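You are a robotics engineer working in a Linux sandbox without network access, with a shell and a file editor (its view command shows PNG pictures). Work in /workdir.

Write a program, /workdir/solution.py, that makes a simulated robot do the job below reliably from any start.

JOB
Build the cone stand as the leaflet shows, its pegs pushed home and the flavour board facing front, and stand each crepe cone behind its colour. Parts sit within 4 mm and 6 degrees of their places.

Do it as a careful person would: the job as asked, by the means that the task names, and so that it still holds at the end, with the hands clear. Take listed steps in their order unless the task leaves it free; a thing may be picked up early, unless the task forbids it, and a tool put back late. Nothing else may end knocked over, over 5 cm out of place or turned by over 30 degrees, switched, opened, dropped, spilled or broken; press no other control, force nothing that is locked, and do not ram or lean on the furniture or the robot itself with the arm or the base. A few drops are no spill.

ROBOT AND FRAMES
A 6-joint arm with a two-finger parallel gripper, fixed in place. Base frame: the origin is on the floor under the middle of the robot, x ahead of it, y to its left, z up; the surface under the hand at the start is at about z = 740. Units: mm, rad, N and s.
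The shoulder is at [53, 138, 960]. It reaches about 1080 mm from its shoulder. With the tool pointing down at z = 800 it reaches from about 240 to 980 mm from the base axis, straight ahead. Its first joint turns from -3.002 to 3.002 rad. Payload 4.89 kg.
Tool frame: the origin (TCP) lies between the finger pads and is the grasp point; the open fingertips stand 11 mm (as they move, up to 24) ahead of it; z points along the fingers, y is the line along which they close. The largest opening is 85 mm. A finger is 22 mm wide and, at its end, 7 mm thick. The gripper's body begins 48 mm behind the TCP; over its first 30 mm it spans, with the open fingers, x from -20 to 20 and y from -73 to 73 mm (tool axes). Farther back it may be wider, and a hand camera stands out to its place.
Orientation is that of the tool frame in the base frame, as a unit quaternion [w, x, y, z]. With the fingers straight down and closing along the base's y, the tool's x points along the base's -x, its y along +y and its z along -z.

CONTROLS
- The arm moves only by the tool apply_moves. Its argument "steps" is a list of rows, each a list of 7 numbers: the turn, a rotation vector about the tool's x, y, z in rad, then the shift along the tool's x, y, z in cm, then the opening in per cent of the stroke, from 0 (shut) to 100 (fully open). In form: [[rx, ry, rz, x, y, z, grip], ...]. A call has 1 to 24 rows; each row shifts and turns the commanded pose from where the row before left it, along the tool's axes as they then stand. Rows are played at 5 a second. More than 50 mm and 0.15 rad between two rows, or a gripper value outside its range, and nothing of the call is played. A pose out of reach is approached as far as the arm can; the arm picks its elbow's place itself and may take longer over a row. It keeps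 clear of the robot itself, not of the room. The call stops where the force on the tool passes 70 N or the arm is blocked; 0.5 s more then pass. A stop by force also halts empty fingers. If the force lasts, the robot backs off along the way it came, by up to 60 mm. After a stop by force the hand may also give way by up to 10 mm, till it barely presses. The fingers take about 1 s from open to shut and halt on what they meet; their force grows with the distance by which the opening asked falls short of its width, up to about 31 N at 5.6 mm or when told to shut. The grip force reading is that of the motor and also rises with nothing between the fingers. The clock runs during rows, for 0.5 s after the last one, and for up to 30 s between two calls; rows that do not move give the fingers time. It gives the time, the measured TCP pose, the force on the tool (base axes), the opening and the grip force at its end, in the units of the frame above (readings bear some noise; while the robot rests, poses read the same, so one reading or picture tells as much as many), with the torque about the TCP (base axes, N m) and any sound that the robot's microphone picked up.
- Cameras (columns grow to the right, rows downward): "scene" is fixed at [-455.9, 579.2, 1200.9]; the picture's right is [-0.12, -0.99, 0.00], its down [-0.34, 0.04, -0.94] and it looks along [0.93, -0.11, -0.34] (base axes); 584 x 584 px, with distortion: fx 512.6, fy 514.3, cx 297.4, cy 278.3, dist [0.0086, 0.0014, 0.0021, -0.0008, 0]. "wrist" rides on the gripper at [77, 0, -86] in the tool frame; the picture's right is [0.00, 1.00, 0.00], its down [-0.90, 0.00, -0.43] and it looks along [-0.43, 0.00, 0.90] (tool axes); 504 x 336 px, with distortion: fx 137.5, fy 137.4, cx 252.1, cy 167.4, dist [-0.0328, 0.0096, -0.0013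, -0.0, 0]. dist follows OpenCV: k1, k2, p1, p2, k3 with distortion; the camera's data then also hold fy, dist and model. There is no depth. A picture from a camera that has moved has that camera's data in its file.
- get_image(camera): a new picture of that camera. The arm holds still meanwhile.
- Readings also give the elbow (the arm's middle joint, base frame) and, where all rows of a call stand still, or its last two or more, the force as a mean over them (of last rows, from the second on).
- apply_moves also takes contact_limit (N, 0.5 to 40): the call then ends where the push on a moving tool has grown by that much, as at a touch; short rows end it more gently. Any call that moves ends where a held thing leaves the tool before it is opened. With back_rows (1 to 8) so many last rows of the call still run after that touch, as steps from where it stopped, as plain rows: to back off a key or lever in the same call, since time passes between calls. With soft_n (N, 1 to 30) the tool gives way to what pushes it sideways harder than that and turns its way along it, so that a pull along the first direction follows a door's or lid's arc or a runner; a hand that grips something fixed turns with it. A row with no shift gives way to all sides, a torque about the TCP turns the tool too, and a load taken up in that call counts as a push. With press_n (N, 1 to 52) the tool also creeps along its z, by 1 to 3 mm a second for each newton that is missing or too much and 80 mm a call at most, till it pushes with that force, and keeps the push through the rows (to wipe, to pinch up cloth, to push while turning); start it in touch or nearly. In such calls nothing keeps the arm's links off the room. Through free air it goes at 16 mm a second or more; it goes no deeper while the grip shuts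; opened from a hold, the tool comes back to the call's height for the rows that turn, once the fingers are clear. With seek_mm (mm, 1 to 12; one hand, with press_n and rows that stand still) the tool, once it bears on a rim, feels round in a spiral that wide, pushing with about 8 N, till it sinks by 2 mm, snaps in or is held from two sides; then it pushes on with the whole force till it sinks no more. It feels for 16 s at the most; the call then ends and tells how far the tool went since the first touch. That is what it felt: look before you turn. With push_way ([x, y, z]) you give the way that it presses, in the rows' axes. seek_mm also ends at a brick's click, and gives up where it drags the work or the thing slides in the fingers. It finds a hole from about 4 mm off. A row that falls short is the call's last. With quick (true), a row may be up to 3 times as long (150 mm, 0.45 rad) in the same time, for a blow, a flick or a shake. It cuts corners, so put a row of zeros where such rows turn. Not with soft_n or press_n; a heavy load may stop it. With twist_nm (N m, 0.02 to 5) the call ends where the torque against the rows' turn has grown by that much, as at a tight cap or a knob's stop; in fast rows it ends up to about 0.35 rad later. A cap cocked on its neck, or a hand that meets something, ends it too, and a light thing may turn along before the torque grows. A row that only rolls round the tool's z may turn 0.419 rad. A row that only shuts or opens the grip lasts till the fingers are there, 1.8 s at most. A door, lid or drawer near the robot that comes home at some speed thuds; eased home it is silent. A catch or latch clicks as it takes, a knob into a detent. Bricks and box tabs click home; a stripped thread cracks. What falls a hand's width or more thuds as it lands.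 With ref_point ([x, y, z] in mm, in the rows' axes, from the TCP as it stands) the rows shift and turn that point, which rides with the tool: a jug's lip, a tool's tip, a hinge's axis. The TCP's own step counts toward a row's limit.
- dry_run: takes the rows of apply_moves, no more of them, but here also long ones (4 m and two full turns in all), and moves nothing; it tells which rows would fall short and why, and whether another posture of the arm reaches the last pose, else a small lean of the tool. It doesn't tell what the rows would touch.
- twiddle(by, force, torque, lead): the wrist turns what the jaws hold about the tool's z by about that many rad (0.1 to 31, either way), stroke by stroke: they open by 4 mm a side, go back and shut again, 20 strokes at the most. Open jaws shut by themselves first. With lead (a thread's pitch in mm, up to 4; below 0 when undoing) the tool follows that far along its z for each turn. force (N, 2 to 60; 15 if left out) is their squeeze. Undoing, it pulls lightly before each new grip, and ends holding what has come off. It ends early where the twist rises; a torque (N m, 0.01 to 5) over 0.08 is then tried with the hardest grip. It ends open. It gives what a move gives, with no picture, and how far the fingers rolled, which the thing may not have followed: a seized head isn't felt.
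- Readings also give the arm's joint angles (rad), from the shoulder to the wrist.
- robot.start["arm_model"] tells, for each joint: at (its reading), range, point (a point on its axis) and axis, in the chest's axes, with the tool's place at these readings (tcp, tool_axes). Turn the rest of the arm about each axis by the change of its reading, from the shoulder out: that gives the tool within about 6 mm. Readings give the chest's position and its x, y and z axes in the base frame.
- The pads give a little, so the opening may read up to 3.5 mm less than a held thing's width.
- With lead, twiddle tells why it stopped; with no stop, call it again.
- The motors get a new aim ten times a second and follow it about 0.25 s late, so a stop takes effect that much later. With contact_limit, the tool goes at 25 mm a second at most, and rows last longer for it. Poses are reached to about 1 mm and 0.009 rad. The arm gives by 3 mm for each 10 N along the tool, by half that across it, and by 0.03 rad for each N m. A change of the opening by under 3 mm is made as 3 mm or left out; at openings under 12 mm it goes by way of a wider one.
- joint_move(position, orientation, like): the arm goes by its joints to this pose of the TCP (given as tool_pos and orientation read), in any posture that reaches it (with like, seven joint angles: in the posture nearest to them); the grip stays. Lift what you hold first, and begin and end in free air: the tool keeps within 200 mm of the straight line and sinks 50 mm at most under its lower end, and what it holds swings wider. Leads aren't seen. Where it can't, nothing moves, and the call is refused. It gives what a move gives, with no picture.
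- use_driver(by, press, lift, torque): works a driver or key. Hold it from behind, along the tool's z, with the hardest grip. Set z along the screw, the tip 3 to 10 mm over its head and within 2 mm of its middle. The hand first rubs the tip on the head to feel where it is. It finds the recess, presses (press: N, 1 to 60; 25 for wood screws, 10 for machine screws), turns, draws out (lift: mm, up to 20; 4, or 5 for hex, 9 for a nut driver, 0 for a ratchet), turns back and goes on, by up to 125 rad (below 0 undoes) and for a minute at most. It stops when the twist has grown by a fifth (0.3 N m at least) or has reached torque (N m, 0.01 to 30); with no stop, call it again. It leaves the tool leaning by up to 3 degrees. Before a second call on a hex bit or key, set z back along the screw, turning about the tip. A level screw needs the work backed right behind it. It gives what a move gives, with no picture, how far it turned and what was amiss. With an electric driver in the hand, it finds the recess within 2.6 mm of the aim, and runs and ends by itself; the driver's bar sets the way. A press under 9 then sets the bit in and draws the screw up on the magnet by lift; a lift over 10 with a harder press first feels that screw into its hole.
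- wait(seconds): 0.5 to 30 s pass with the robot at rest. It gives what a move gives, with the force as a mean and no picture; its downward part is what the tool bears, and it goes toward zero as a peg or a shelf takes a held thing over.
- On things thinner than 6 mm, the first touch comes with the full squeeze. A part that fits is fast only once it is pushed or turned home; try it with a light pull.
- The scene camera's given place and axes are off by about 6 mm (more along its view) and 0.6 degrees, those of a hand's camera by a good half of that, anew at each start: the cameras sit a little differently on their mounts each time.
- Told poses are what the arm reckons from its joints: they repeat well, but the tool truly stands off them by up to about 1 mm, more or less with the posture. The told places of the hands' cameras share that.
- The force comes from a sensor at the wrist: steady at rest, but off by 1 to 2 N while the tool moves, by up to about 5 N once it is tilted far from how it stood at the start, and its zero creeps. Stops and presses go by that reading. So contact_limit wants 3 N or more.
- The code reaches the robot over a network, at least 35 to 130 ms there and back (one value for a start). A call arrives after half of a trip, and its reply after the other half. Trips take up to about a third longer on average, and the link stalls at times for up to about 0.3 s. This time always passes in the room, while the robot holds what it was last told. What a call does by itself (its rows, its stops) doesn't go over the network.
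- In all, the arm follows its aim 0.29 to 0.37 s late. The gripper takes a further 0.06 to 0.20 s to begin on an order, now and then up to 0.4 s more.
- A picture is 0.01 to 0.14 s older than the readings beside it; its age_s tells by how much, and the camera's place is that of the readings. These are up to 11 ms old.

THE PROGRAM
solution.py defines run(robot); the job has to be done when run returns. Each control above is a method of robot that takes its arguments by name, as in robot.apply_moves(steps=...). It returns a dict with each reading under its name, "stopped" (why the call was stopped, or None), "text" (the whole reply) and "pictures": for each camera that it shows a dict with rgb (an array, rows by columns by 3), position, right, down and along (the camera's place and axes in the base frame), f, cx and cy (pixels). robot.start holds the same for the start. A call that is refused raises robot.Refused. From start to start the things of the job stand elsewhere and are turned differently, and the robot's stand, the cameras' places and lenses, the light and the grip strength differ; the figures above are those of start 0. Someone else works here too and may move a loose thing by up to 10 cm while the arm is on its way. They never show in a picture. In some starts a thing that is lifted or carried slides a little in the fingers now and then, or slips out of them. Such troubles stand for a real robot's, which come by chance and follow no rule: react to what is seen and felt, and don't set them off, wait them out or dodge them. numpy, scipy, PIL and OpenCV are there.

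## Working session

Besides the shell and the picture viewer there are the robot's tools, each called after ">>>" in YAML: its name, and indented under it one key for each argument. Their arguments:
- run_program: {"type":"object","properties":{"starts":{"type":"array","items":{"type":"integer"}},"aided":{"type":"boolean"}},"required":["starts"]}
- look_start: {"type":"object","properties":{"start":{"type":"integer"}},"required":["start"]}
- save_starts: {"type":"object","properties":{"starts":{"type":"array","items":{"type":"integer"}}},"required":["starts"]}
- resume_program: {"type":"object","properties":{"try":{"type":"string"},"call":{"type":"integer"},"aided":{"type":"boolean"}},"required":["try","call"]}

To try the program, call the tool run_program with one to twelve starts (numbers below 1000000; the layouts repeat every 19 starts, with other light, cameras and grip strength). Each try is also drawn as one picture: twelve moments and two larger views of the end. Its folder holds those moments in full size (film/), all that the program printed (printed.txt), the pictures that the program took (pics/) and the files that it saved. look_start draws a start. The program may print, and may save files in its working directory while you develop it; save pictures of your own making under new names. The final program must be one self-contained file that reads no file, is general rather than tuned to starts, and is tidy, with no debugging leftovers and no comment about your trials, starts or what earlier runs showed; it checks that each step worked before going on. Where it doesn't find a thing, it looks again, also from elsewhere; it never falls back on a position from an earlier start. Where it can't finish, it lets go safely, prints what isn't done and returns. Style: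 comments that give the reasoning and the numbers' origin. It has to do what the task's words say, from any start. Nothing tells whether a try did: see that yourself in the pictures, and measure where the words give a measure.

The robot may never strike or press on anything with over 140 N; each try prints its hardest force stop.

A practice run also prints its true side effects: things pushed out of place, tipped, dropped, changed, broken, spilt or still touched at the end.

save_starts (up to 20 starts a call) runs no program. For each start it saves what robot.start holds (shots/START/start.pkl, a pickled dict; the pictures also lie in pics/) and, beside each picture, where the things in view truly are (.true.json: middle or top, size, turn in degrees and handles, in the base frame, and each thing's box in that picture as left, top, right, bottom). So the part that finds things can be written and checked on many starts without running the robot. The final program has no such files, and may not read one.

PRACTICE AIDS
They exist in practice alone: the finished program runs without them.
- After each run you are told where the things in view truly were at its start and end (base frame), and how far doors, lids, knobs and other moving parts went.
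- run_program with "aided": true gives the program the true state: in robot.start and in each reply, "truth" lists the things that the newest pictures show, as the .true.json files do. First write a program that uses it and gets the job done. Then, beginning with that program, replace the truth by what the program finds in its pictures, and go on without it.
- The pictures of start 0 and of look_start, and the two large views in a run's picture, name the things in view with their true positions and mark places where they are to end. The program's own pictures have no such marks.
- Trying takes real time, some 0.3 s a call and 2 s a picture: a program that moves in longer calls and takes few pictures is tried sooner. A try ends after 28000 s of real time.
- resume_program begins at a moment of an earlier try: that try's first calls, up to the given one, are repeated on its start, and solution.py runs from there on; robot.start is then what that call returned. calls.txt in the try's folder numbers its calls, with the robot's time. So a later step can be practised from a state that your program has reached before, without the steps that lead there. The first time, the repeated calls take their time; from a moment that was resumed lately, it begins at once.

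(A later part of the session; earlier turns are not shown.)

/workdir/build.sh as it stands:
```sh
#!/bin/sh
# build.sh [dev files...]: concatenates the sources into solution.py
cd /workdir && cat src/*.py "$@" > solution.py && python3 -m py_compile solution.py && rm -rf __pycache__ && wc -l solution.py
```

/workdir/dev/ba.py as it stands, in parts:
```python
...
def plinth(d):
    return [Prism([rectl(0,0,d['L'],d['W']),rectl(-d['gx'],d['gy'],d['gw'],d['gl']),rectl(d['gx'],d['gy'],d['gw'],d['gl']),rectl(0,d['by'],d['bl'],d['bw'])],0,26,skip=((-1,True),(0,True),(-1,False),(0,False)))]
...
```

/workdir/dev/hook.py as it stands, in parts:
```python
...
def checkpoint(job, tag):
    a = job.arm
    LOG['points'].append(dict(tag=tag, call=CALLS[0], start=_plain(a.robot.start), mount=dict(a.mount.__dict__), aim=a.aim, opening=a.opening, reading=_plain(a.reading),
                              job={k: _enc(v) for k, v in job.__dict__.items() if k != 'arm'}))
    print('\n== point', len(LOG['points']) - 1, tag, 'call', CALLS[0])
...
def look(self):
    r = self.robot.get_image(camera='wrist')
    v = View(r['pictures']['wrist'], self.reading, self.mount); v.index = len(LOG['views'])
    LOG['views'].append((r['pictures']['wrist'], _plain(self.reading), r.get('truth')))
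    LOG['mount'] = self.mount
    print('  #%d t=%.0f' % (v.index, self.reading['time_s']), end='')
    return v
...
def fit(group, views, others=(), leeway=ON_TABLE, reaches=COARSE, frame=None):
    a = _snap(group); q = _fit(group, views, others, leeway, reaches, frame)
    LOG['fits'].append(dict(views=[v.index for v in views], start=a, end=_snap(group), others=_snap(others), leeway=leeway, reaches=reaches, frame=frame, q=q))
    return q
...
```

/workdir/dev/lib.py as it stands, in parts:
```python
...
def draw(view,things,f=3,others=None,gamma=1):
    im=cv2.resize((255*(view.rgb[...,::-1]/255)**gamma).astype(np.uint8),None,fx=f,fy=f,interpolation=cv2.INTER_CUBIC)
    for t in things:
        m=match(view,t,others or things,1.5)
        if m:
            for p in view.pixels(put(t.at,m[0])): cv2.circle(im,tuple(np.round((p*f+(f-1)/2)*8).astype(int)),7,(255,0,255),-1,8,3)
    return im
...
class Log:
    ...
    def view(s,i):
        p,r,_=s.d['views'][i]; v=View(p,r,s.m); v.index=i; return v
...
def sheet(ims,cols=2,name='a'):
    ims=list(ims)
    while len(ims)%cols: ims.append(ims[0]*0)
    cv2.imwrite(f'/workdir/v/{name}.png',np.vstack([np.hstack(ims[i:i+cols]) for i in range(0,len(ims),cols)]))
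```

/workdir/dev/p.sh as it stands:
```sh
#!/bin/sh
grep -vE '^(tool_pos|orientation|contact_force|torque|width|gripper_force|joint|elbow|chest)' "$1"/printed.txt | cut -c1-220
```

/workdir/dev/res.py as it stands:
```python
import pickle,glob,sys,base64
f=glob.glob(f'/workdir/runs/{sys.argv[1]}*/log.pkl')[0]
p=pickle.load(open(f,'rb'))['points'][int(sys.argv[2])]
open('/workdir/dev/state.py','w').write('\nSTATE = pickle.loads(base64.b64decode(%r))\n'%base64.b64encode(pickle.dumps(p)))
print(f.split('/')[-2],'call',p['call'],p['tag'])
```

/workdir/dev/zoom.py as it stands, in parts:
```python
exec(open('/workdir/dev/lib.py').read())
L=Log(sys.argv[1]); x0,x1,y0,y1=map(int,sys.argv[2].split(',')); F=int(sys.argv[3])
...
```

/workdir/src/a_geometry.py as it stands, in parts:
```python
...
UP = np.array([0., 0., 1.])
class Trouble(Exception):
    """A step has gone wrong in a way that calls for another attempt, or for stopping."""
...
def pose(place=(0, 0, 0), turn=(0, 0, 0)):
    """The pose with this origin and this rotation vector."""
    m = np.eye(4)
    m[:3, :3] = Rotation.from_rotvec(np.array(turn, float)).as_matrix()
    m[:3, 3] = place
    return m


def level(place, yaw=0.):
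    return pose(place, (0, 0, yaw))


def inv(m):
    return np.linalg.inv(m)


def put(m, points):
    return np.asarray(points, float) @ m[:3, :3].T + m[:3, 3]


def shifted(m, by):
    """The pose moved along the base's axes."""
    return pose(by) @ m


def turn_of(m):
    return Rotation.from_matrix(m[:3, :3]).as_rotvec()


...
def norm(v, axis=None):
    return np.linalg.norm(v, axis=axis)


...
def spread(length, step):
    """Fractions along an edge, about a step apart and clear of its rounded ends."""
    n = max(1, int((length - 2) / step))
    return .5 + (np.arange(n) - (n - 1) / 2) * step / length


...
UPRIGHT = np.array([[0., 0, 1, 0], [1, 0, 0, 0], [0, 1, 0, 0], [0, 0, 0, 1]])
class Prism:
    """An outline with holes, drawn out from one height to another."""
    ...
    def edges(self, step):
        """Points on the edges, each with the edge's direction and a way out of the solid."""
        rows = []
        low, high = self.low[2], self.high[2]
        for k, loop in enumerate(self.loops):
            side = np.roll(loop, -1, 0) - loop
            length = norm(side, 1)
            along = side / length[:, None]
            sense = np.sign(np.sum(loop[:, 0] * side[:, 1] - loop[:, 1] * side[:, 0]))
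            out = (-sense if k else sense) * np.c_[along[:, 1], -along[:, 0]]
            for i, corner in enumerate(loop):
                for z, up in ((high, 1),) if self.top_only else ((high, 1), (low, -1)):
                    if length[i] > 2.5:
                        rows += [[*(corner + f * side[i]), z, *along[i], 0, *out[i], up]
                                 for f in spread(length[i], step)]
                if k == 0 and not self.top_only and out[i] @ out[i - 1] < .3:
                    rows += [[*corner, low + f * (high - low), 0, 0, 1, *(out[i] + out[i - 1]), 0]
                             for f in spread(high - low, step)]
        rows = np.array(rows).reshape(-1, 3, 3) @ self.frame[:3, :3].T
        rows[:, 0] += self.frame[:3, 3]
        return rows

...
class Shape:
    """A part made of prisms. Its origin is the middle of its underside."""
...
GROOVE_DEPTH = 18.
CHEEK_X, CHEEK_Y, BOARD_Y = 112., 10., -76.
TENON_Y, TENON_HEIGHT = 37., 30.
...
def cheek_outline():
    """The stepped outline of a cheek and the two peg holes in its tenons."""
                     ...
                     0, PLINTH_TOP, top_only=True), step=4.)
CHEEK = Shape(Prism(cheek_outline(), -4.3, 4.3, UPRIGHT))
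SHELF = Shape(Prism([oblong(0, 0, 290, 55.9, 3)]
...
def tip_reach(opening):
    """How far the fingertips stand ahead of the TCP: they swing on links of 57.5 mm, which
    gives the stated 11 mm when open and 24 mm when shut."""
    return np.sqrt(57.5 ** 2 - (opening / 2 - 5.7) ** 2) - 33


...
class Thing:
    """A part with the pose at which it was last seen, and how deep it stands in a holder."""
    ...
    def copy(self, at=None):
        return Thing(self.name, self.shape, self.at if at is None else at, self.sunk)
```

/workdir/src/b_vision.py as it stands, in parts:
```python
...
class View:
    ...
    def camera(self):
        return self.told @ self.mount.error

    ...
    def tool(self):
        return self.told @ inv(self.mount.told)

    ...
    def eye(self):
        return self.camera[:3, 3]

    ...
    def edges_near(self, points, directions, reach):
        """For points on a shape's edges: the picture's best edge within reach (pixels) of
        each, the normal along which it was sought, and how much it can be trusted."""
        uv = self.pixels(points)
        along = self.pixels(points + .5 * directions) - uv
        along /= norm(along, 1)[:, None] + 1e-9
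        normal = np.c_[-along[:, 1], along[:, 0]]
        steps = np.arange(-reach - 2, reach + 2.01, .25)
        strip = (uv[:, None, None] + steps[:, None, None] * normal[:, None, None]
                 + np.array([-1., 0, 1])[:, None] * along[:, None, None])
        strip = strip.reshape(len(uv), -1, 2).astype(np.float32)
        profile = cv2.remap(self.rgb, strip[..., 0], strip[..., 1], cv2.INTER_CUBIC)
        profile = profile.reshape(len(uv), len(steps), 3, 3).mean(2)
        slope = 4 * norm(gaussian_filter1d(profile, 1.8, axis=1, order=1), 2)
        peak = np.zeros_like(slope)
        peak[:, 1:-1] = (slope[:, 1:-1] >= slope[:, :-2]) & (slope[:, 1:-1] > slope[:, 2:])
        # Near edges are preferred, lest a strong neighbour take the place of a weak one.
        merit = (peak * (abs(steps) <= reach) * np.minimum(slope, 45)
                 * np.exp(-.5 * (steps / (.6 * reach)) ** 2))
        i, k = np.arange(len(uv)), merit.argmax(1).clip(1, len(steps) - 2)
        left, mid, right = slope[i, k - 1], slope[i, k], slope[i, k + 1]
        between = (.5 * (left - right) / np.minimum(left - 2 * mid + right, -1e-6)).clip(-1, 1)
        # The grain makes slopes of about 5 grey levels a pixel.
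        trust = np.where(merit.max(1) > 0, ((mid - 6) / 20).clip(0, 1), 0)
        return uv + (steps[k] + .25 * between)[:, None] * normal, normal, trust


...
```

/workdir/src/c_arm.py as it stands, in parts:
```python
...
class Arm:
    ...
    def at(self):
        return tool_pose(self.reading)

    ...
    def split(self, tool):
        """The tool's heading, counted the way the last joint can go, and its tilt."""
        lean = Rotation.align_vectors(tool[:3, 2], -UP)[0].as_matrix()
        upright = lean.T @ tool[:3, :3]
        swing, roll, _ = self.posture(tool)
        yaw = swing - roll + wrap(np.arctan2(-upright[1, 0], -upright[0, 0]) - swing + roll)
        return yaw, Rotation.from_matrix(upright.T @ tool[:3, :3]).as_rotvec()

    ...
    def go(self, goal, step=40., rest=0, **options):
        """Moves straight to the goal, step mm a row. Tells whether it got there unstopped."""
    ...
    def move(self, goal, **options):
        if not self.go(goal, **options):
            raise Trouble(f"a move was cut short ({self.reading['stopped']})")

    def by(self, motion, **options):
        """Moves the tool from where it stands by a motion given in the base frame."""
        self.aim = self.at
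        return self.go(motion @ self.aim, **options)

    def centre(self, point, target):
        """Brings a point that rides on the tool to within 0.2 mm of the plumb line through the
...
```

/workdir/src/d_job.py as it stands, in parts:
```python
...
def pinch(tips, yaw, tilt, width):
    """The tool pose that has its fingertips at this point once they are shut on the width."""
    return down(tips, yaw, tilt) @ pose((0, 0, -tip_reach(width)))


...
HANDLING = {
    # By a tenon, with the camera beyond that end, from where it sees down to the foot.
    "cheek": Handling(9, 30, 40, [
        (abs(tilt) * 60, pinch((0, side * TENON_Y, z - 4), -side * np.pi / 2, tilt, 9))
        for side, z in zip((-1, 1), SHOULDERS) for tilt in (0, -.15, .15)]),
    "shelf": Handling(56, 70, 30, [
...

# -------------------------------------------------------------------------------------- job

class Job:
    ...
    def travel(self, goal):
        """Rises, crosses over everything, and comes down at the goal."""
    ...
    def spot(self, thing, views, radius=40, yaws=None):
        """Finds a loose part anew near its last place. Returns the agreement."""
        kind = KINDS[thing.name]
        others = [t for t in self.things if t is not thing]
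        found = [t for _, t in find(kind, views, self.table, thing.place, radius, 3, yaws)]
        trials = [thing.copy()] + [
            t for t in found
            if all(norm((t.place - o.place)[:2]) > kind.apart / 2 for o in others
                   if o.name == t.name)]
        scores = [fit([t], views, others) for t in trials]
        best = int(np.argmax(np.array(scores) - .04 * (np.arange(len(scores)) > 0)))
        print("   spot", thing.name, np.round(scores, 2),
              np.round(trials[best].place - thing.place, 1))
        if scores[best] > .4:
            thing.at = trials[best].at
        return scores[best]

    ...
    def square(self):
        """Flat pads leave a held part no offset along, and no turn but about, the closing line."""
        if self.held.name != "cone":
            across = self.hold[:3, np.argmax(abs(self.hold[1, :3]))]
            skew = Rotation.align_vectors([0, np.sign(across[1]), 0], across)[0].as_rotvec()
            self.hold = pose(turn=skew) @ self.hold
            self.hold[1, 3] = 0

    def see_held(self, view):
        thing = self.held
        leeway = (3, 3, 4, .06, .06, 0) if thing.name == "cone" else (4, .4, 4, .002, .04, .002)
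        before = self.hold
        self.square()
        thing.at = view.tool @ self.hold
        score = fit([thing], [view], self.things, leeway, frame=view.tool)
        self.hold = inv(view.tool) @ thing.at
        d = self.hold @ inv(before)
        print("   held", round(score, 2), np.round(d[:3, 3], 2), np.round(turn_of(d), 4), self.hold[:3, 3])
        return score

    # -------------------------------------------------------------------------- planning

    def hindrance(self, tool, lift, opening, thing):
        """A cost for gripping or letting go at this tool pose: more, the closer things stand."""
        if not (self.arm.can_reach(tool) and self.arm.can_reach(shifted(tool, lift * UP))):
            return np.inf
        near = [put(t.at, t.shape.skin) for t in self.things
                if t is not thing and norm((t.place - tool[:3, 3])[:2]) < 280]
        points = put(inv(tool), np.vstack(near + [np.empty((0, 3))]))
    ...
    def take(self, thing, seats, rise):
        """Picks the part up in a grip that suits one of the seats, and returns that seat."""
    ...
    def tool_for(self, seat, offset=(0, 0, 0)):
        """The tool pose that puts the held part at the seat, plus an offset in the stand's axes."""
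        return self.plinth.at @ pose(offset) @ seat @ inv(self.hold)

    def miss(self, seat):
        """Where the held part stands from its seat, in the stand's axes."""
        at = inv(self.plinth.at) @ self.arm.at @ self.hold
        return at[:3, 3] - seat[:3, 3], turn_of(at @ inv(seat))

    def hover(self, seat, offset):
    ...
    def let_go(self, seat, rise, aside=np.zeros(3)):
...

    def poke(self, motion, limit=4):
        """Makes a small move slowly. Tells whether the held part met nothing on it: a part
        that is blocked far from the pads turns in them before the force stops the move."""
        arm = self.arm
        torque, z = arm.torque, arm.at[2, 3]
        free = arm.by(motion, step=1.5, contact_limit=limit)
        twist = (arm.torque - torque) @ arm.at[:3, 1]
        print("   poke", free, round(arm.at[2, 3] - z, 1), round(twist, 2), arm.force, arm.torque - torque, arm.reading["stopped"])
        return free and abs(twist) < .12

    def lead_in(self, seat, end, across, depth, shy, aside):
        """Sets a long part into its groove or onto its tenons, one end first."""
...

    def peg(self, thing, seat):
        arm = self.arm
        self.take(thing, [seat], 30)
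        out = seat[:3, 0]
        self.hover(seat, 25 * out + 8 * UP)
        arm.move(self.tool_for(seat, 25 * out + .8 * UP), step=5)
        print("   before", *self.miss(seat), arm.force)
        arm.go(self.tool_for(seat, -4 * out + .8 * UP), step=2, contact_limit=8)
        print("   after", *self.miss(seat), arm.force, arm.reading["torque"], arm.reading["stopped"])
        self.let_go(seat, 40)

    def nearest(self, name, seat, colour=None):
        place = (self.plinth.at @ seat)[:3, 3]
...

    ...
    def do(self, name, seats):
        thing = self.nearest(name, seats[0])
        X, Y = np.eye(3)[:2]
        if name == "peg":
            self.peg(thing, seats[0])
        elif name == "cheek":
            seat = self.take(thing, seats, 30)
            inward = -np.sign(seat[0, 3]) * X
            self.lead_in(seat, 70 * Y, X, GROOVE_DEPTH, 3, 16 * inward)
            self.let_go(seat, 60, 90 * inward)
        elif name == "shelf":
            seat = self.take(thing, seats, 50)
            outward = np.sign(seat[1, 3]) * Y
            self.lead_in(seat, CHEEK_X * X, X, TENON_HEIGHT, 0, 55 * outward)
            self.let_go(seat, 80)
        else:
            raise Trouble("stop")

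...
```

```bash
cd /workdir && python3 - <<'E'
s=open('src/a_geometry.py').read()
s=s.replace('''                if k == 0 and not self.top_only and out[i] @ out[i - 1] < .3:
                    rows += [[*corner, low + f * (high - low), 0, 0, 1, *(out[i] + out[i - 1]), 0]
                             for f in spread(high - low, step)]
''','''                # Short edges get their points closer, as they alone fix a plate seen edge-on.
                if k == 0 and not self.top_only and out[i] @ out[i - 1] < .8:
                    rows += [[*corner, low + f * (high - low), 0, 0, 1, *(out[i] + out[i - 1]), 0]
                             for f in spread(high - low, min(step, (high - low) / 12))]
''')
s=s.replace("CHEEK = Shape(Prism(cheek_outline(), -4.3, 4.3, UPRIGHT))","CHEEK = Shape(Prism(cheek_outline(), -4.3, 4.3, UPRIGHT), step=5.)")
open('src/a_geometry.py','w').write(s)
E
cat > dev/t2.py <<'E'
exec(open('/workdir/dev/lib.py').read())
ims=[]
for run,ids in (('008',(13,14,15,16,19)),('009',(13,14,15,16,17,21))):
  L=Log(run); nominal=inv(HANDLING['cheek'].grips[0][1])
  for i in ids:
    v=L.view(i); tr=[t for t in L.d['views'][i][2] if 'cheek' in t['name']]; T=min(tr,key=lambda t:norm(np.array(t['centre'])-v.tool[:3,3]))
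    res=[]
    for dz in (0,3,6):
      for r in (0,.04,.08):
        t=Thing('cheek',CHEEK,v.tool@pose((0,0,dz+12),(0,r,0))@pose((0,0,-12))@nominal)
        q=fit([t],[v],[],(4,.4,4,.002,.04,.002),(3,2,1.5,1.5),frame=v.tool); h=inv(v.tool)@t.at
        res.append((q,h[0,3],h[1,3],h[2,3],h[0,2],t))
    res.sort(key=lambda r:-r[0]); t=res[0][-1]
    print(run,i,'err',put(t.at,[0,0,81])-T['centre'],'tilt',T['tilt'],'|',*['%.2f:(%.1f %.2f %.1f %.3f)'%r[:5] for r in res[:4]])
    if (run,i) in (('008',13),('008',19),('009',14),('009',21)): ims+=[draw(v,k,6,[t],gamma=.6)[80*6:235*6,232*6:272*6] for k in ([],[t])]
sheet(ims,8)
E
python3 dev/t2.py
```

```text
008 13 err [-1.51  0.17  1.69] tilt 0 | 0.97:(-36.8 0.10 110.5 0.010) 0.96:(-36.8 0.10 110.6 0.010) 0.80:(-32.3 0.14 112.3 -0.033) 0.80:(-32.3 0.14 112.4 -0.034)
008 14 err [-0.43 -0.46  0.91] tilt 0 | 0.89:(-37.1 0.20 110.7 0.011) 0.89:(-37.1 0.20 110.8 0.010) 0.89:(-37.1 0.20 110.8 0.011) 0.89:(-37.1 0.20 110.9 0.010)
008 15 err [-0.36  0.17  1.37] tilt 1 | 0.84:(-36.8 0.20 110.6 0.010) 0.84:(-36.8 0.20 110.7 0.009) 0.81:(-36.8 0.20 110.9 0.007) 0.71:(-33.6 0.25 112.0 -0.023)
008 16 err [-0.35  0.09  1.08] tilt 1 | 0.88:(-36.9 0.19 110.6 0.010) 0.88:(-36.9 0.20 110.7 0.009) 0.87:(-36.8 0.20 111.0 0.007) 0.77:(-33.7 0.24 112.1 -0.023)
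008 19 err [-0.2  -0.02  1.2 ] tilt 0 | 0.71:(-29.0 0.21 113.9 -0.075) 0.71:(-29.1 0.20 114.1 -0.075) 0.71:(-29.0 0.21 114.1 -0.076) 0.70:(-29.1 0.20 113.7 -0.074)
009 13 err [0.09 0.66 1.17] tilt 0 | 0.97:(-38.2 0.36 110.7 0.013) 0.75:(-31.8 0.38 113.2 -0.049) 0.74:(-31.9 0.38 113.1 -0.047) 0.72:(-32.5 0.39 117.8 -0.058)
009 14 err [-0.24  0.69  3.82] tilt 4 | 0.76:(-36.2 0.32 111.5 -0.012) 0.76:(-35.4 0.33 111.9 -0.019) 0.76:(-36.2 0.32 111.6 -0.012) 0.76:(-35.2 0.33 112.0 -0.022)
009 15 err [-0.08 -0.3   1.37] tilt 3 | 0.71:(-32.2 0.38 112.8 -0.050) 0.71:(-32.2 0.38 113.0 -0.050) 0.70:(-32.3 0.38 112.5 -0.047) 0.70:(-32.2 0.38 112.7 -0.048)
009 16 err [-0.5   0.32  2.16] tilt 1 | 0.80:(-32.6 0.24 112.6 -0.045) 0.79:(-32.5 0.25 112.6 -0.046) 0.79:(-32.5 0.25 112.8 -0.047) 0.79:(-32.4 0.25 112.9 -0.049)
009 17 err [-0.7   0.43  2.23] tilt 1 | 0.79:(-32.6 0.31 112.5 -0.045) 0.79:(-32.5 0.31 112.6 -0.046) 0.79:(-32.6 0.31 112.7 -0.045) 0.79:(-32.5 0.31 112.8 -0.047)
009 21 err [ 0.19 -0.28  2.1 ] tilt 1 | 0.73:(-32.5 0.31 112.6 -0.046) 0.73:(-32.4 0.31 112.7 -0.047) 0.73:(-32.5 0.31 112.7 -0.046) 0.73:(-32.3 0.31 112.9 -0.049)
```

View /workdir/v/a.png

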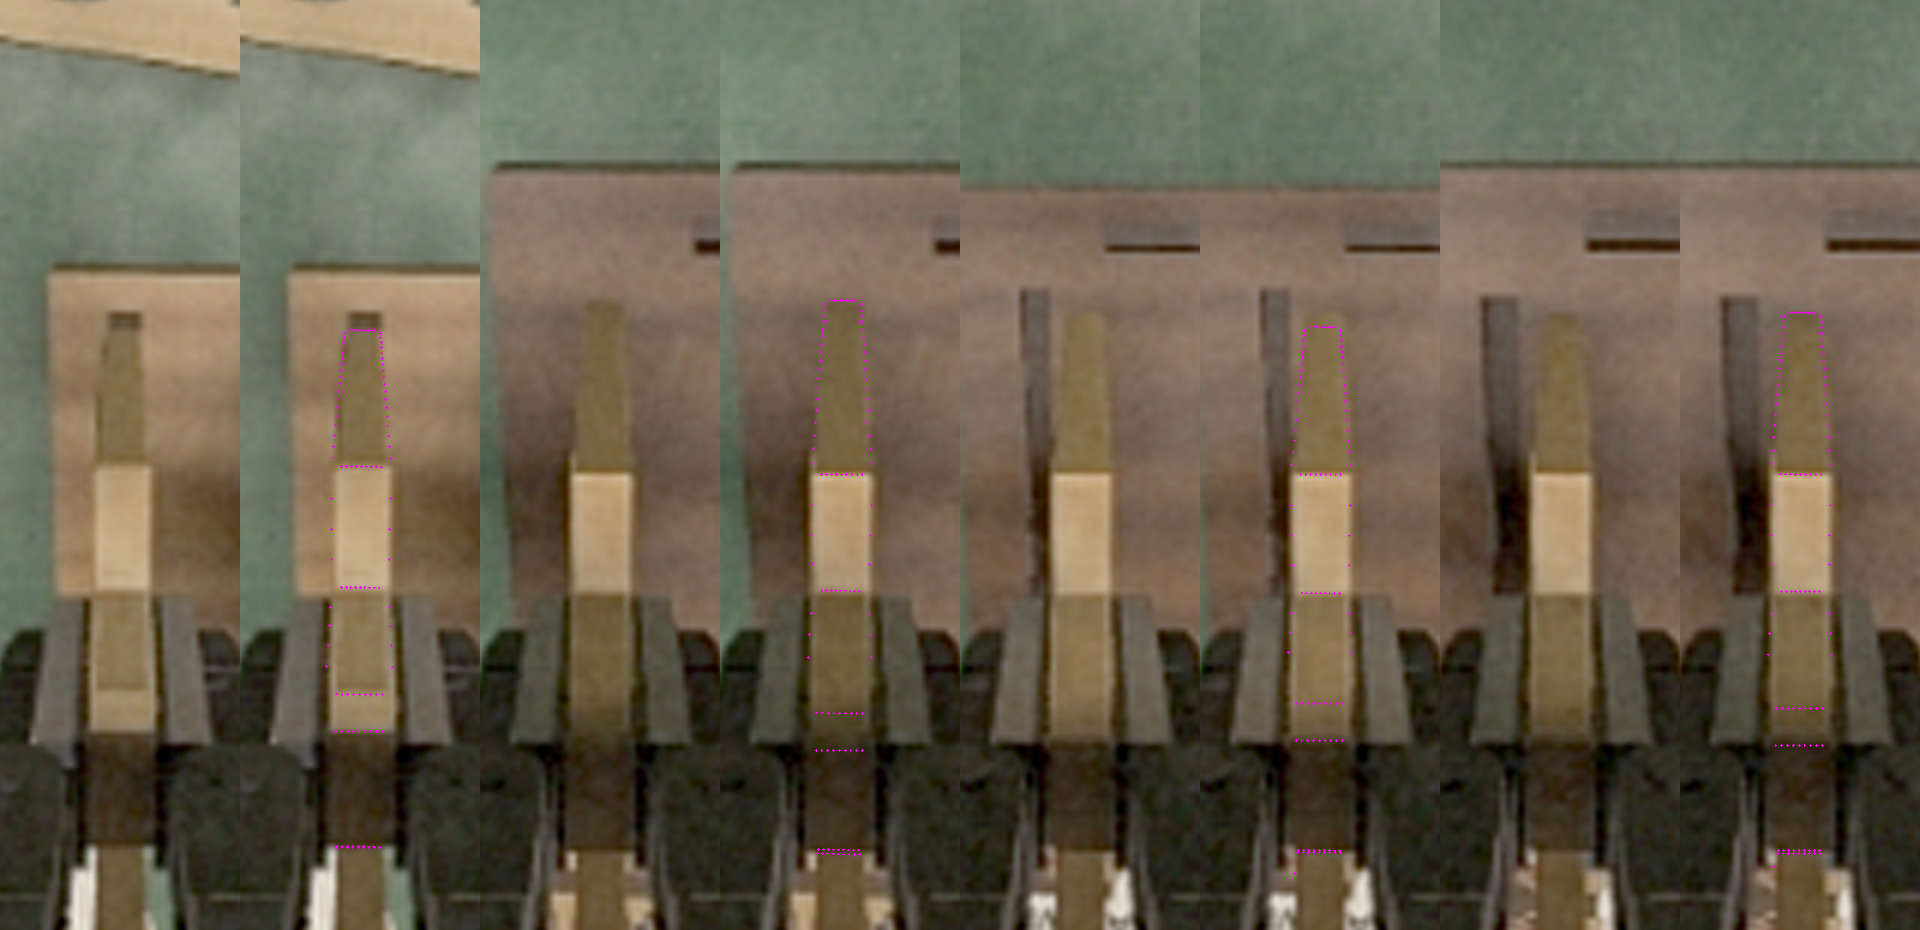

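```bash
cd /workdir && python3 - <<'E'
s=open('src/b_vision.py').read()
s=s.replace("((mid - 6) / 20).clip(0, 1)","((mid - 4) / 18).clip(0, 1)").replace("about 5 grey levels","about 4 grey levels")
open('src/b_vision.py','w').write(s)
s=open('src/d_job.py').read()
a=s.index('    def see_held(self'); b=s.index('    # -------------------------------------------------------------------------- planning')
s=s[:a]+'''    def see_held(self, view):
        """Measures the part in the fingers. It may have slid out along them, or swung."""
        thing = self.held
        leeway = (3, 3, 4, .06, .06, 0) if thing.name == "cone" else (4, .4, 4, .002, .04, .002)
        before = self.hold
        self.square()
        pads = view.tool @ pose((0, 0, 12))
        trials = [thing.copy(pads @ pose((0, 0, slid), (0, swung, 0)) @ inv(pads) @ view.tool @ self.hold)
                  for slid in (0, 4, 8) for swung in (0, .05, -.05)]
        scores = [fit([t], [view], self.things, leeway, (3, 2, 1.5, 1.5), pads) for t in trials]
        best = favourite(scores)
        thing.at = trials[best].at
        self.hold = inv(view.tool) @ thing.at
        d = inv(pose((0, 0, 12))) @ self.hold @ inv(before) @ pose((0, 0, 12))
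        print("   held", round(scores[best], 2), best, np.round(d[:3, 3], 2), np.round(turn_of(d), 4), self.hold[:3, 3])
        return scores[best]

'''+s[b:]
s=s.replace("best = int(np.argmax(np.array(scores) - .04 * (np.arange(len(scores)) > 0)))","best = favourite(scores)")
s=s.replace('''# -------------------------------------------------------------------------------------- job
''','''def favourite(scores):
    """The index of the best score; the first, which stands for no change, wins a near tie."""
    return int(np.argmax(np.array(scores) - .03 * (np.arange(len(scores)) > 0)))


def slanted(end, rise):
    """Turns a long part about one of its ends so that the other one rises by so much."""
    return pose(end, rise / 2 / (end @ end) * np.cross(UP, end)) @ pose(-end)


# -------------------------------------------------------------------------------------- job
''')
a=s.index('    def poke(self'); b=s.index('    def peg(self')
s=s[:a]+'''    def bring(self, at, **options):
        """Moves the held part to this pose."""
        return self.arm.by(at @ inv(self.arm.at @ self.hold), **options)

    def poke(self, at, limit=4):
        """Moves the held part slowly to this pose. Tells whether it met nothing on the way: a
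        part that is blocked far from the pads turns in them before the force stops the move."""
        arm = self.arm
        torque, z = arm.torque, arm.at[2, 3]
        free = self.bring(at, step=1.5, contact_limit=limit)
        twist = (arm.torque - torque) @ arm.at[:3, 1]
        print("   poke", free, round(arm.at[2, 3] - z, 1), round(twist, 2), arm.force, arm.torque - torque)
        return free and abs(twist) < .12

    def near_end(self, end):
        """Of the held part's two ends, the one under the camera."""
        return max(end, -end, key=lambda e: put(self.hold, e)[0])

    def dip(self, start, end, by):
        """Centres the held part's lower end at its start pose, and lowers it straight."""
        arm = self.arm
        arm.move(shifted(start @ inv(self.hold), 6 * UP), step=10)
        arm.centre(put(self.hold, end), put(start, end))
        print("   centred", put(inv(start) @ arm.at @ self.hold, end) - end, turn_of(inv(start) @ arm.at @ self.hold))
        return self.poke(shifted(arm.at @ self.hold, -by * UP))

    def into_groove(self, seat, end, across, aside):
        """Sets a plate into its groove: one corner first, then to that end's wall, then level."""
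        arm = self.arm
        end = self.near_end(end)
        along = end / norm(end)
        for side in (0, .7, -.7, 1.4, -1.4):
            self.hover(seat, (GROOVE_DEPTH + 14) * UP + aside)
            rim = self.plinth.at @ seat @ pose(side * across + GROOVE_DEPTH * UP)
            if self.dip(rim @ pose(5 * UP - 4.5 * along) @ slanted(end, 15), end, 12):
                break
            arm.by(pose(14 * UP), step=4)
        else:
            raise Trouble("the groove was not found")
        self.bring(rim @ pose(1.5 * along - 7 * UP) @ slanted(end, 13), step=2)
        print("   wall", *self.miss(seat), arm.force, arm.torque)
        self.poke(rim @ pose(2 * along - 8 * UP), 6)
        print("   in", *self.miss(seat))
        self.poke(rim @ pose(-(GROOVE_DEPTH + 6) * UP), 8)
        print("   after", *self.miss(seat), arm.force, arm.torque)

    def onto_tenons(self, seat, aside):
        """Sets a shelf onto its tenons, one after the other: the cheeks have play in their
        grooves, so the first one leans along when the second slot is brought over its tenon."""
        arm = self.arm
        end = self.near_end(np.array([CHEEK_X, 0, 0]))
        firsts, seconds = [0, .7, -.7, 1.4, -1.4], [0, .7, -.7, 1.4, -1.4]
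        while firsts and seconds:
            self.hover(seat, (TENON_HEIGHT + 14) * UP + aside)
            top = self.plinth.at @ seat @ pose(TENON_HEIGHT * UP)
            if not self.dip(top @ pose((firsts[0], 0, 3)) @ slanted(end, 9), end, 8):
                firsts.pop(0)
            elif not (self.poke(top @ pose((seconds[0], 0, -5)) @ slanted(end, 8))
                      and self.poke(top @ pose((seconds[0], 0, -7)))):
                seconds.pop(0)
            else:
                break
            arm.by(pose(14 * UP), step=4)
        else:
            raise Trouble("the tenons were not found")
        print("   in", *self.miss(seat))
        self.poke(top @ pose(-(TENON_HEIGHT + 5) * UP), 8)
        print("   after", *self.miss(seat), arm.force, arm.torque)

'''+s[b:]
s=s.replace("self.lead_in(seat, 70 * Y, X, GROOVE_DEPTH, 3, 16 * inward)","self.into_groove(seat, 70 * Y, X, 20 * inward)")
s=s.replace("self.lead_in(seat, CHEEK_X * X, X, TENON_HEIGHT, 0, 55 * outward)","self.onto_tenons(seat, 55 * outward)")
open('src/d_job.py','w').write(s)
E
./build.sh dev/hook.py dev/state.py
```

```text
1315 solution.py
```

>>> resume_program:
  try: "009_start4"
  call: 36
  aided: true

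```text
start 4: the program ran to its end; ended at 289 s after 136 calls; force stops 0; side effects: none; picture: runs/011_start4/film.png
truly, at the start (base frame, mm): stand plinth middle [530.0, 400.0, 753.0], turned -40.0 degrees; stand cheek middle [345.0, 584.0, 825.0], turned -55.0 degrees; stand cheek middle [377.0, 538.0, 825.0], turned -55.0 degrees; cone shelf middle [283.0, 376.0, 746.0], turned -62.0 degrees; locking peg middle [144.0, 510.0, 748.0], turned 62.0 degrees; locking peg middle [649.0, -23.0, 748.0], turned 87.0 degrees; red crepe cone middle [789.0, 188.0, 814.0], turned -32.0 degrees; yellow crepe cone middle [811.0, 84.0, 814.0], turned -32.0 degrees; brown crepe cone middle [686.0, 162.0, 814.0], turned -32.0 degrees; cone shelf middle [535.0, 146.0, 746.0], turned 133.0 degrees; locking peg middle [187.0, 562.0, 748.0], turned 137.0 degrees; locking peg middle [568.0, 9.0, 748.0], turned -43.0 degrees; red crepe cone middle [851.0, 148.0, 814.0], turned -32.0 degrees; yellow crepe cone middle [748.0, 123.0, 814.0], turned -32.0 degrees; brown crepe cone middle [726.0, 227.0, 814.0], turned -32.0 degrees; flavour board middle [276.0, 666.0, 773.0], turned 14.0 degrees
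truly, at the end (base frame, mm): stand plinth middle [530.0, 400.0, 753.0], turned -40.0 degrees; stand cheek middle [450.0, 479.0, 829.0], turned -40.0 degrees; stand cheek middle [623.0, 337.0, 829.0], turned -40.0 degrees; cone shelf middle [513.0, 380.0, 846.0], turned 141.0 degrees; locking peg middle [649.0, -23.0, 748.0], turned 87.0 degrees; red crepe cone middle [789.0, 188.0, 814.0], turned -32.0 degrees; yellow crepe cone middle [811.0, 84.0, 814.0], turned -32.0 degrees; brown crepe cone middle [686.0, 162.0, 814.0], turned -32.0 degrees; cone shelf middle [560.0, 437.0, 886.0], turned -40.0 degrees; locking peg middle [187.0, 562.0, 748.0], turned 137.0 degrees; locking peg middle [533.0, 217.0, 748.0], turned -44.0 degrees; red crepe cone middle [851.0, 148.0, 814.0], turned -32.0 degrees; yellow crepe cone middle [748.0, 123.0, 814.0], turned -32.0 degrees; brown crepe cone middle [726.0, 227.0, 814.0], turned -32.0 degrees; flavour board middle [276.0, 666.0, 773.0], turned 14.0 degrees; cone holder middle [768.0, 155.0, 780.0], turned -32.0 degrees
0 [0.41 0.43 0.14] [-0.  0. -0.] [ 0.192  0.427 22.315]
  #15 t=181   held 0.81 0 [ 0.04 -0.   -0.04] [ 0. -0. -0.] [ 0.228  0.427 22.272]
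   stand 0.86 [-0.1  -0.41  0.57] [0.    0.    0.001]
  #16 t=183   held 0.84 0 [0.   0.01 0.03] [-0.  0. -0.] [ 0.232  0.432 22.299]
   stand 0.84 [ 0.04  0.   -0.05] [0.    0.    0.002]
   centred [0.028 0.507 0.068] [ 0.002 -0.     0.   ]
   poke True -7.8 -0.05 [-0.4  0.2 -0.8] [-0.02 -0.05  0.01]
   poke True -0.8 0.1 [ 0.2 -0.2 -0.8] [0.05 0.09 0.  ]
   poke True -6.4 -0.09 [-0.2  0.2 -0.8] [-0.05 -0.07  0.01]
   in [ 0.549  0.024 22.577] [-0.006 -0.003  0.   ]
   poke False -23.1 -0.01 [-0.3  0.4  1. ] [-0.03  0.01 -0.01]
   after [ 0.375  0.487 -0.52 ] [0.002 0.    0.   ] [-0.3  0.4  1. ] [-0.04 -0.02  0.01]
  #17 t=209   stand 0.9 [-0.09  0.52 -0.6 ] [0. 0. 0.]
   placed 0.87 [ 0.06  0.19 -0.03] [-0.    -0.001  0.001]

== point 3 shelf call 126
   plan shelf 0.0
  #18 t=220   spot shelf [0.88 0.88] [ 1.3 -1.   0. ]
  #19 t=222   spot shelf [0.88] [0.1 0.  0. ]
   gripped 55.9 30.0 [0.4 0.3 0.6]
   lifted 55.9 [-0.3  0.4 -1.2]
  #20 t=229   held 0.87 0 [-0.11  0.48  0.13] [-0.    -0.001  0.001] [-0.149  0.48  22.205]
  #21 t=240   held 0.82 0 [-0.05  0.   -0.12] [-0.     0.002 -0.   ] [-0.17   0.483 22.084]
   stand 0.81 [ 0.36 -0.16 -0.12] [ 0.     0.    -0.001]
  #22 t=242   held 0.83 0 [ 0.01  0.02 -0.  ] [-0.    -0.001  0.   ] [-0.171  0.498 22.08 ]
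   stand 0.81 [-0.16  0.47  0.27] [ 0.     0.    -0.001]
   centred [-0.332  0.401  0.052] [-0.005 -0.001  0.003]
   poke True -7.7 -0.01 [-0.5  0.  -0.4] [-0.02  0.    0.04]
   poke True -0.4 0.03 [-0.7 -0.1 -0.2] [-0.02  0.06  0.05]
   poke True -6.9 -0.03 [-0.6 -0.3 -0.6] [ 0.04 -0.07 -0.05]
   in [-0.337  0.16  22.651] [ 0.001 -0.003 -0.001]
   poke False -22.7 -0.11 [-0.2  0.2  1.7] [-0.11 -0.05  0.  ]
   after [-0.282  0.3   -0.049] [0.001 0.001 0.001] [-0.2  0.2  1.7] [-0.12 -0.08  0.05]
  #23 t=269   stand 0.83 [-0.44  0.4   0.1 ] [0.    0.    0.002]
   placed 0.87 [-0.48  0.14  0.02] [-0.004 -0.003 -0.002]

== point 4 peg call 159
   plan peg 11.6
  #24 t=276   spot peg [0.87 0.87 0.76 0.39] [0.1 0.5 0. ]
  #25 t=278   spot peg [0.75 0.75 0.73 0.36] [ 0.  -1.1  0. ]
   gripped 16.1 31.4 [-0.4  0.1  0.4]
   lifted 16.1 [-0.5  0.1  0.2]
  #26 t=284   held 0.78 0 [ 0.63  0.11 -1.55] [-0.     0.019  0.   ] [16.192  0.115 24.299]
Not done: a move was cut short (stopped in row 7: the held thing left the tool; the commanded pose is now the measured one)
cpu 13
```

```bash
cd /workdir && dev/p.sh runs/011_start4 | grep -vE '^ *(plan|lifted|gripped)|^$'| head -130
```

```text
== point 0 cheek call 36
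  #0 t=62   spot cheek [0.81 0.32] [1.4 0.4 0. ]
  #1 t=64   spot cheek [0.84] [-0.6  0.2  0. ]
  #2 t=74   held 0.97 0 [ 0.39  0.32 -0.38] [-0.     0.023  0.   ] [-34.402   0.317 112.117]
  #3 t=81   held 0.79 0 [ 0.26  0.   -0.21] [0.    0.001 0.   ] [-34.089   0.314 111.925]
   stand 0.96 [-0.33 -0.01 -0.09] [0.    0.    0.002]
  #4 t=83   held 0.9 0 [ 0.05  0.   -0.01] [-0.     0.002  0.   ] [-33.887   0.323 111.968]
   stand 0.98 [-0.07 -0.08 -0.19] [ 0.     0.    -0.002]
   centred [-0.111  0.084  0.117] [-0.004 -0.001 -0.001]
   poke True -12.4 0.03 [ 0.  -0.1 -0.2] [-0.02  0.03  0.02]
   wall [ 0.853 -0.84  18.416] [ 0.099 -0.001 -0.001] [0.2 1.8 0.7] [ 0.14 -0.02  0.  ]
   poke True -4.1 -0.19 [1.7 2.  0.2] [ 0.06 -0.22  0.01]
   in [ 0.179 -0.962 10.305] [ 0.004 -0.    -0.002]
   poke False -9.1 0.31 [0.3 0.2 1.1] [-0.21  0.23  0.  ]
   after [ 0.061 -1.447  1.205] [ 0.004 -0.    -0.002] [0.3 0.2 1.1] [-0.01 -0.01  0.01]
  #5 t=104   stand 0.96 [ 0.04 -0.2   0.04] [ 0.     0.    -0.003]
   placed 0.92 [-0.17  0.51  1.12] [ 0.011 -0.006  0.01 ]
== point 1 cheek call 64
  #6 t=110   spot cheek [0.87] [0.7 0.7 0. ]
  #7 t=112   spot cheek [0.92] [-0.   0.2  0. ]
  #8 t=121   held 0.93 0 [ 0.97  0.23 -0.63] [ 0.    -0.008 -0.   ] [-37.398   0.198 111.255]
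  #9 t=128   held 0.97 0 [ 0.59  0.02 -0.76] [-0.    -0.005  0.   ] [-37.35    0.218 110.284]
   stand 0.91 [0.19 0.16 0.04] [ 0.     0.    -0.001]
  #10 t=130   held 0.98 0 [ 0.04  0.12 -0.05] [-0.    -0.001  0.   ] [-37.41    0.351 110.193]
   stand 0.86 [0.12 0.38 0.18] [0. 0. 0.]
   centred [-0.3    0.188  0.325] [-0.     0.004 -0.003]
   poke True -11.8 -0.08 [-0.4 -0.2  0. ] [0.1  0.   0.03]
   wall [ 0.189 -1.123 17.283] [ 0.091 -0.002  0.   ] [-0.4  0.9 -0.3] [0.19 0.18 0.09]
   poke True -3.5 -0.17 [ 0.2  0.9 -0.5] [ 0.01 -0.25 -0.11]
   in [-0.345 -1.496 10.274] [ 0.005 -0.001  0.001]
   poke False -8.7 0.16 [-0.6 -0.7  0.4] [-0.16  0.05  0.04]
   after [-0.104 -1.593  1.444] [0.002 0.    0.004] [-0.6 -0.7  0.4] [ 0.04 -0.02  0.02]
  #11 t=155   stand 0.88 [-0.06 -0.1  -0.1 ] [ 0.     0.    -0.001]
   placed 0.88 [-0.1   1.13  0.98] [ 0.017  0.005 -0.005]
== point 2 shelf call 95
  #12 t=162   spot shelf [0.89 0.89] [-1.7  0.5  0. ]
  #13 t=164   spot shelf [0.88] [-0.  -0.1  0. ]
  #14 t=171   held 0.87 0 [0.41 0.43 0.14] [-0.  0. -0.] [ 0.192  0.427 22.315]
  #15 t=181   held 0.81 0 [ 0.04 -0.   -0.04] [ 0. -0. -0.] [ 0.228  0.427 22.272]
   stand 0.86 [-0.1  -0.41  0.57] [0.    0.    0.001]
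  #16 t=183   held 0.84 0 [0.   0.01 0.03] [-0.  0. -0.] [ 0.232  0.432 22.299]
   stand 0.84 [ 0.04  0.   -0.05] [0.    0.    0.002]
   centred [0.028 0.507 0.068] [ 0.002 -0.     0.   ]
   poke True -7.8 -0.05 [-0.4  0.2 -0.8] [-0.02 -0.05  0.01]
   poke True -0.8 0.1 [ 0.2 -0.2 -0.8] [0.05 0.09 0.  ]
   poke True -6.4 -0.09 [-0.2  0.2 -0.8] [-0.05 -0.07  0.01]
   in [ 0.549  0.024 22.577] [-0.006 -0.003  0.   ]
   poke False -23.1 -0.01 [-0.3  0.4  1. ] [-0.03  0.01 -0.01]
   after [ 0.375  0.487 -0.52 ] [0.002 0.    0.   ] [-0.3  0.4  1. ] [-0.04 -0.02  0.01]
  #17 t=209   stand 0.9 [-0.09  0.52 -0.6 ] [0. 0. 0.]
   placed 0.87 [ 0.06  0.19 -0.03] [-0.    -0.001  0.001]
== point 3 shelf call 126
  #18 t=220   spot shelf [0.88 0.88] [ 1.3 -1.   0. ]
  #19 t=222   spot shelf [0.88] [0.1 0.  0. ]
  #20 t=229   held 0.87 0 [-0.11  0.48  0.13] [-0.    -0.001  0.001] [-0.149  0.48  22.205]
  #21 t=240   held 0.82 0 [-0.05  0.   -0.12] [-0.     0.002 -0.   ] [-0.17   0.483 22.084]
   stand 0.81 [ 0.36 -0.16 -0.12] [ 0.     0.    -0.001]
  #22 t=242   held 0.83 0 [ 0.01  0.02 -0.  ] [-0.    -0.001  0.   ] [-0.171  0.498 22.08 ]
   stand 0.81 [-0.16  0.47  0.27] [ 0.     0.    -0.001]
   centred [-0.332  0.401  0.052] [-0.005 -0.001  0.003]
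   poke True -7.7 -0.01 [-0.5  0.  -0.4] [-0.02  0.    0.04]
   poke True -0.4 0.03 [-0.7 -0.1 -0.2] [-0.02  0.06  0.05]
   poke True -6.9 -0.03 [-0.6 -0.3 -0.6] [ 0.04 -0.07 -0.05]
   in [-0.337  0.16  22.651] [ 0.001 -0.003 -0.001]
   poke False -22.7 -0.11 [-0.2  0.2  1.7] [-0.11 -0.05  0.  ]
   after [-0.282  0.3   -0.049] [0.001 0.001 0.001] [-0.2  0.2  1.7] [-0.12 -0.08  0.05]
  #23 t=269   stand 0.83 [-0.44  0.4   0.1 ] [0.    0.    0.002]
   placed 0.87 [-0.48  0.14  0.02] [-0.004 -0.003 -0.002]
== point 4 peg call 159
  #24 t=276   spot peg [0.87 0.87 0.76 0.39] [0.1 0.5 0. ]
  #25 t=278   spot peg [0.75 0.75 0.73 0.36] [ 0.  -1.1  0. ]
  #26 t=284   held 0.78 0 [ 0.63  0.11 -1.55] [-0.     0.019  0.   ] [16.192  0.115 24.299]
Not done: a move was cut short (stopped in row 7: the held thing left the tool; the commanded pose is now the measured one)
cpu 13
```

```bash
cd /workdir
cat > dev/ex5.py <<'E'

def do(self, name, seats):
    arm = self.arm; X, Y = np.eye(3)[:2]
    if not getattr(self, 'probed', 0):
        self.probed = 1
        arm.opening = 8
        for y in (-74, -76, -78, -80, -82, -85, -88, -91, -95):
            top = self.plinth.at @ pinch((0, y, 100), 0, 0, 8)
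            self.travel(top) if y == -74 else arm.move(top, step=15)
            arm.move(self.plinth.at @ pinch((0, y, 85), 0, 0, 8), step=10)
            ok = arm.go(self.plinth.at @ pinch((0, y, 40), 0, 0, 8), step=1.5, contact_limit=3)
            print('probe', y, ok, put(inv(self.plinth.at) @ arm.at, [0, 0, tip_reach(arm.width)]), arm.width, arm.force)
            arm.by(pose(30 * UP), step=15)
    checkpoint(self, name)
    thing = self.nearest(name, seats[0]); seat = seats[0]
    self.take(thing, [seat], 30)
    out = seat[:3, 0]
    self.hover(seat, 27 * out + 8 * UP)
    arm.move(self.tool_for(seat, 25 * out + .8 * UP), step=5)
    print("   before", *self.miss(seat), arm.force)
    for d in (15, 10, 6, 4, 2, 1, 0, -1, -2, -3):
        ok = arm.go(self.tool_for(seat, d * out + .8 * UP), step=2, rest=2)
        print("   at", d, *self.miss(seat), self.plinth.at[:3, :3].T @ arm.force, arm.torque, arm.reading["stopped"], [l for l in arm.reading['text'].split('\n') if 'sound' in l or 'click' in l])
    self.see_held(self.look())
    self.let_go(seat, 40)
    raise Trouble('end')
Job.do = do
E
python3 dev/res.py 011 4; ./build.sh dev/hook.py dev/state.py dev/ex5.py; head -3 runs/011_start4/calls.txt; tail -2 runs/011_start4/calls.txt
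```

```text
011_start4 call 159 peg
1342 solution.py
1 3.4 s apply_moves
2 4.8 s apply_moves
3 5.0 s get_image
171 286.8 s apply_moves
172 288.9 s apply_moves
```

>>> resume_program:
  try: "011_start4"
  call: 159
  aided: true

```text
start 4: the program ran to its end; ended at 268 s after 1 calls; force stops 0; side effects: none; picture: runs/012_start4/film.png
truly, at the start (base frame, mm): stand plinth middle [530.0, 400.0, 753.0], turned -40.0 degrees; stand cheek middle [345.0, 584.0, 825.0], turned -55.0 degrees; stand cheek middle [377.0, 538.0, 825.0], turned -55.0 degrees; cone shelf middle [283.0, 376.0, 746.0], turned -62.0 degrees; locking peg middle [144.0, 510.0, 748.0], turned 62.0 degrees; locking peg middle [649.0, -23.0, 748.0], turned 87.0 degrees; red crepe cone middle [789.0, 188.0, 814.0], turned -32.0 degrees; yellow crepe cone middle [811.0, 84.0, 814.0], turned -32.0 degrees; brown crepe cone middle [686.0, 162.0, 814.0], turned -32.0 degrees; cone shelf middle [535.0, 146.0, 746.0], turned 133.0 degrees; locking peg middle [187.0, 562.0, 748.0], turned 137.0 degrees; locking peg middle [568.0, 9.0, 748.0], turned -43.0 degrees; red crepe cone middle [851.0, 148.0, 814.0], turned -32.0 degrees; yellow crepe cone middle [748.0, 123.0, 814.0], turned -32.0 degrees; brown crepe cone middle [726.0, 227.0, 814.0], turned -32.0 degrees; flavour board middle [276.0, 666.0, 773.0], turned 14.0 degrees
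truly, at the end (base frame, mm): stand plinth middle [530.0, 400.0, 753.0], turned -40.0 degrees; stand cheek middle [388.0, 529.0, 768.0], turned 140.0 degrees; stand cheek middle [623.0, 337.0, 829.0], turned -40.0 degrees; cone shelf middle [283.0, 376.0, 746.0], turned -62.0 degrees; locking peg middle [649.0, -23.0, 748.0], turned 87.0 degrees; red crepe cone middle [789.0, 188.0, 814.0], turned -32.0 degrees; yellow crepe cone middle [811.0, 84.0, 814.0], turned -32.0 degrees; brown crepe cone middle [686.0, 162.0, 814.0], turned -32.0 degrees; cone shelf middle [535.0, 146.0, 746.0], turned 133.0 degrees; locking peg middle [187.0, 562.0, 748.0], turned 137.0 degrees; locking peg middle [568.0, 9.0, 748.0], turned -43.0 degrees; red crepe cone middle [851.0, 148.0, 814.0], turned -32.0 degrees; yellow crepe cone middle [748.0, 123.0, 814.0], turned -32.0 degrees; brown crepe cone middle [726.0, 227.0, 814.0], turned -32.0 degrees; flavour board middle [276.0, 666.0, 773.0], turned 14.0 degrees; leaflet middle [700.0, 538.0, 873.0], turned -45.0 degrees
Not done: a move was cut short (None)
cpu 0
```

```bash
cd /workdir && dev/p.sh runs/012_start4 | head -12
```

```text
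Not done: a move was cut short (None)
cpu 0
```

```bash
cd /workdir && sed -i 's/^def do(self, name, seats):/_do2 = Job.do\ndef do(self, name, seats):\n    if name != "peg": return _do2(self, name, seats)/' dev/ex5.py && ./build.sh dev/hook.py dev/ex5.py
```

```text
1342 solution.py
```

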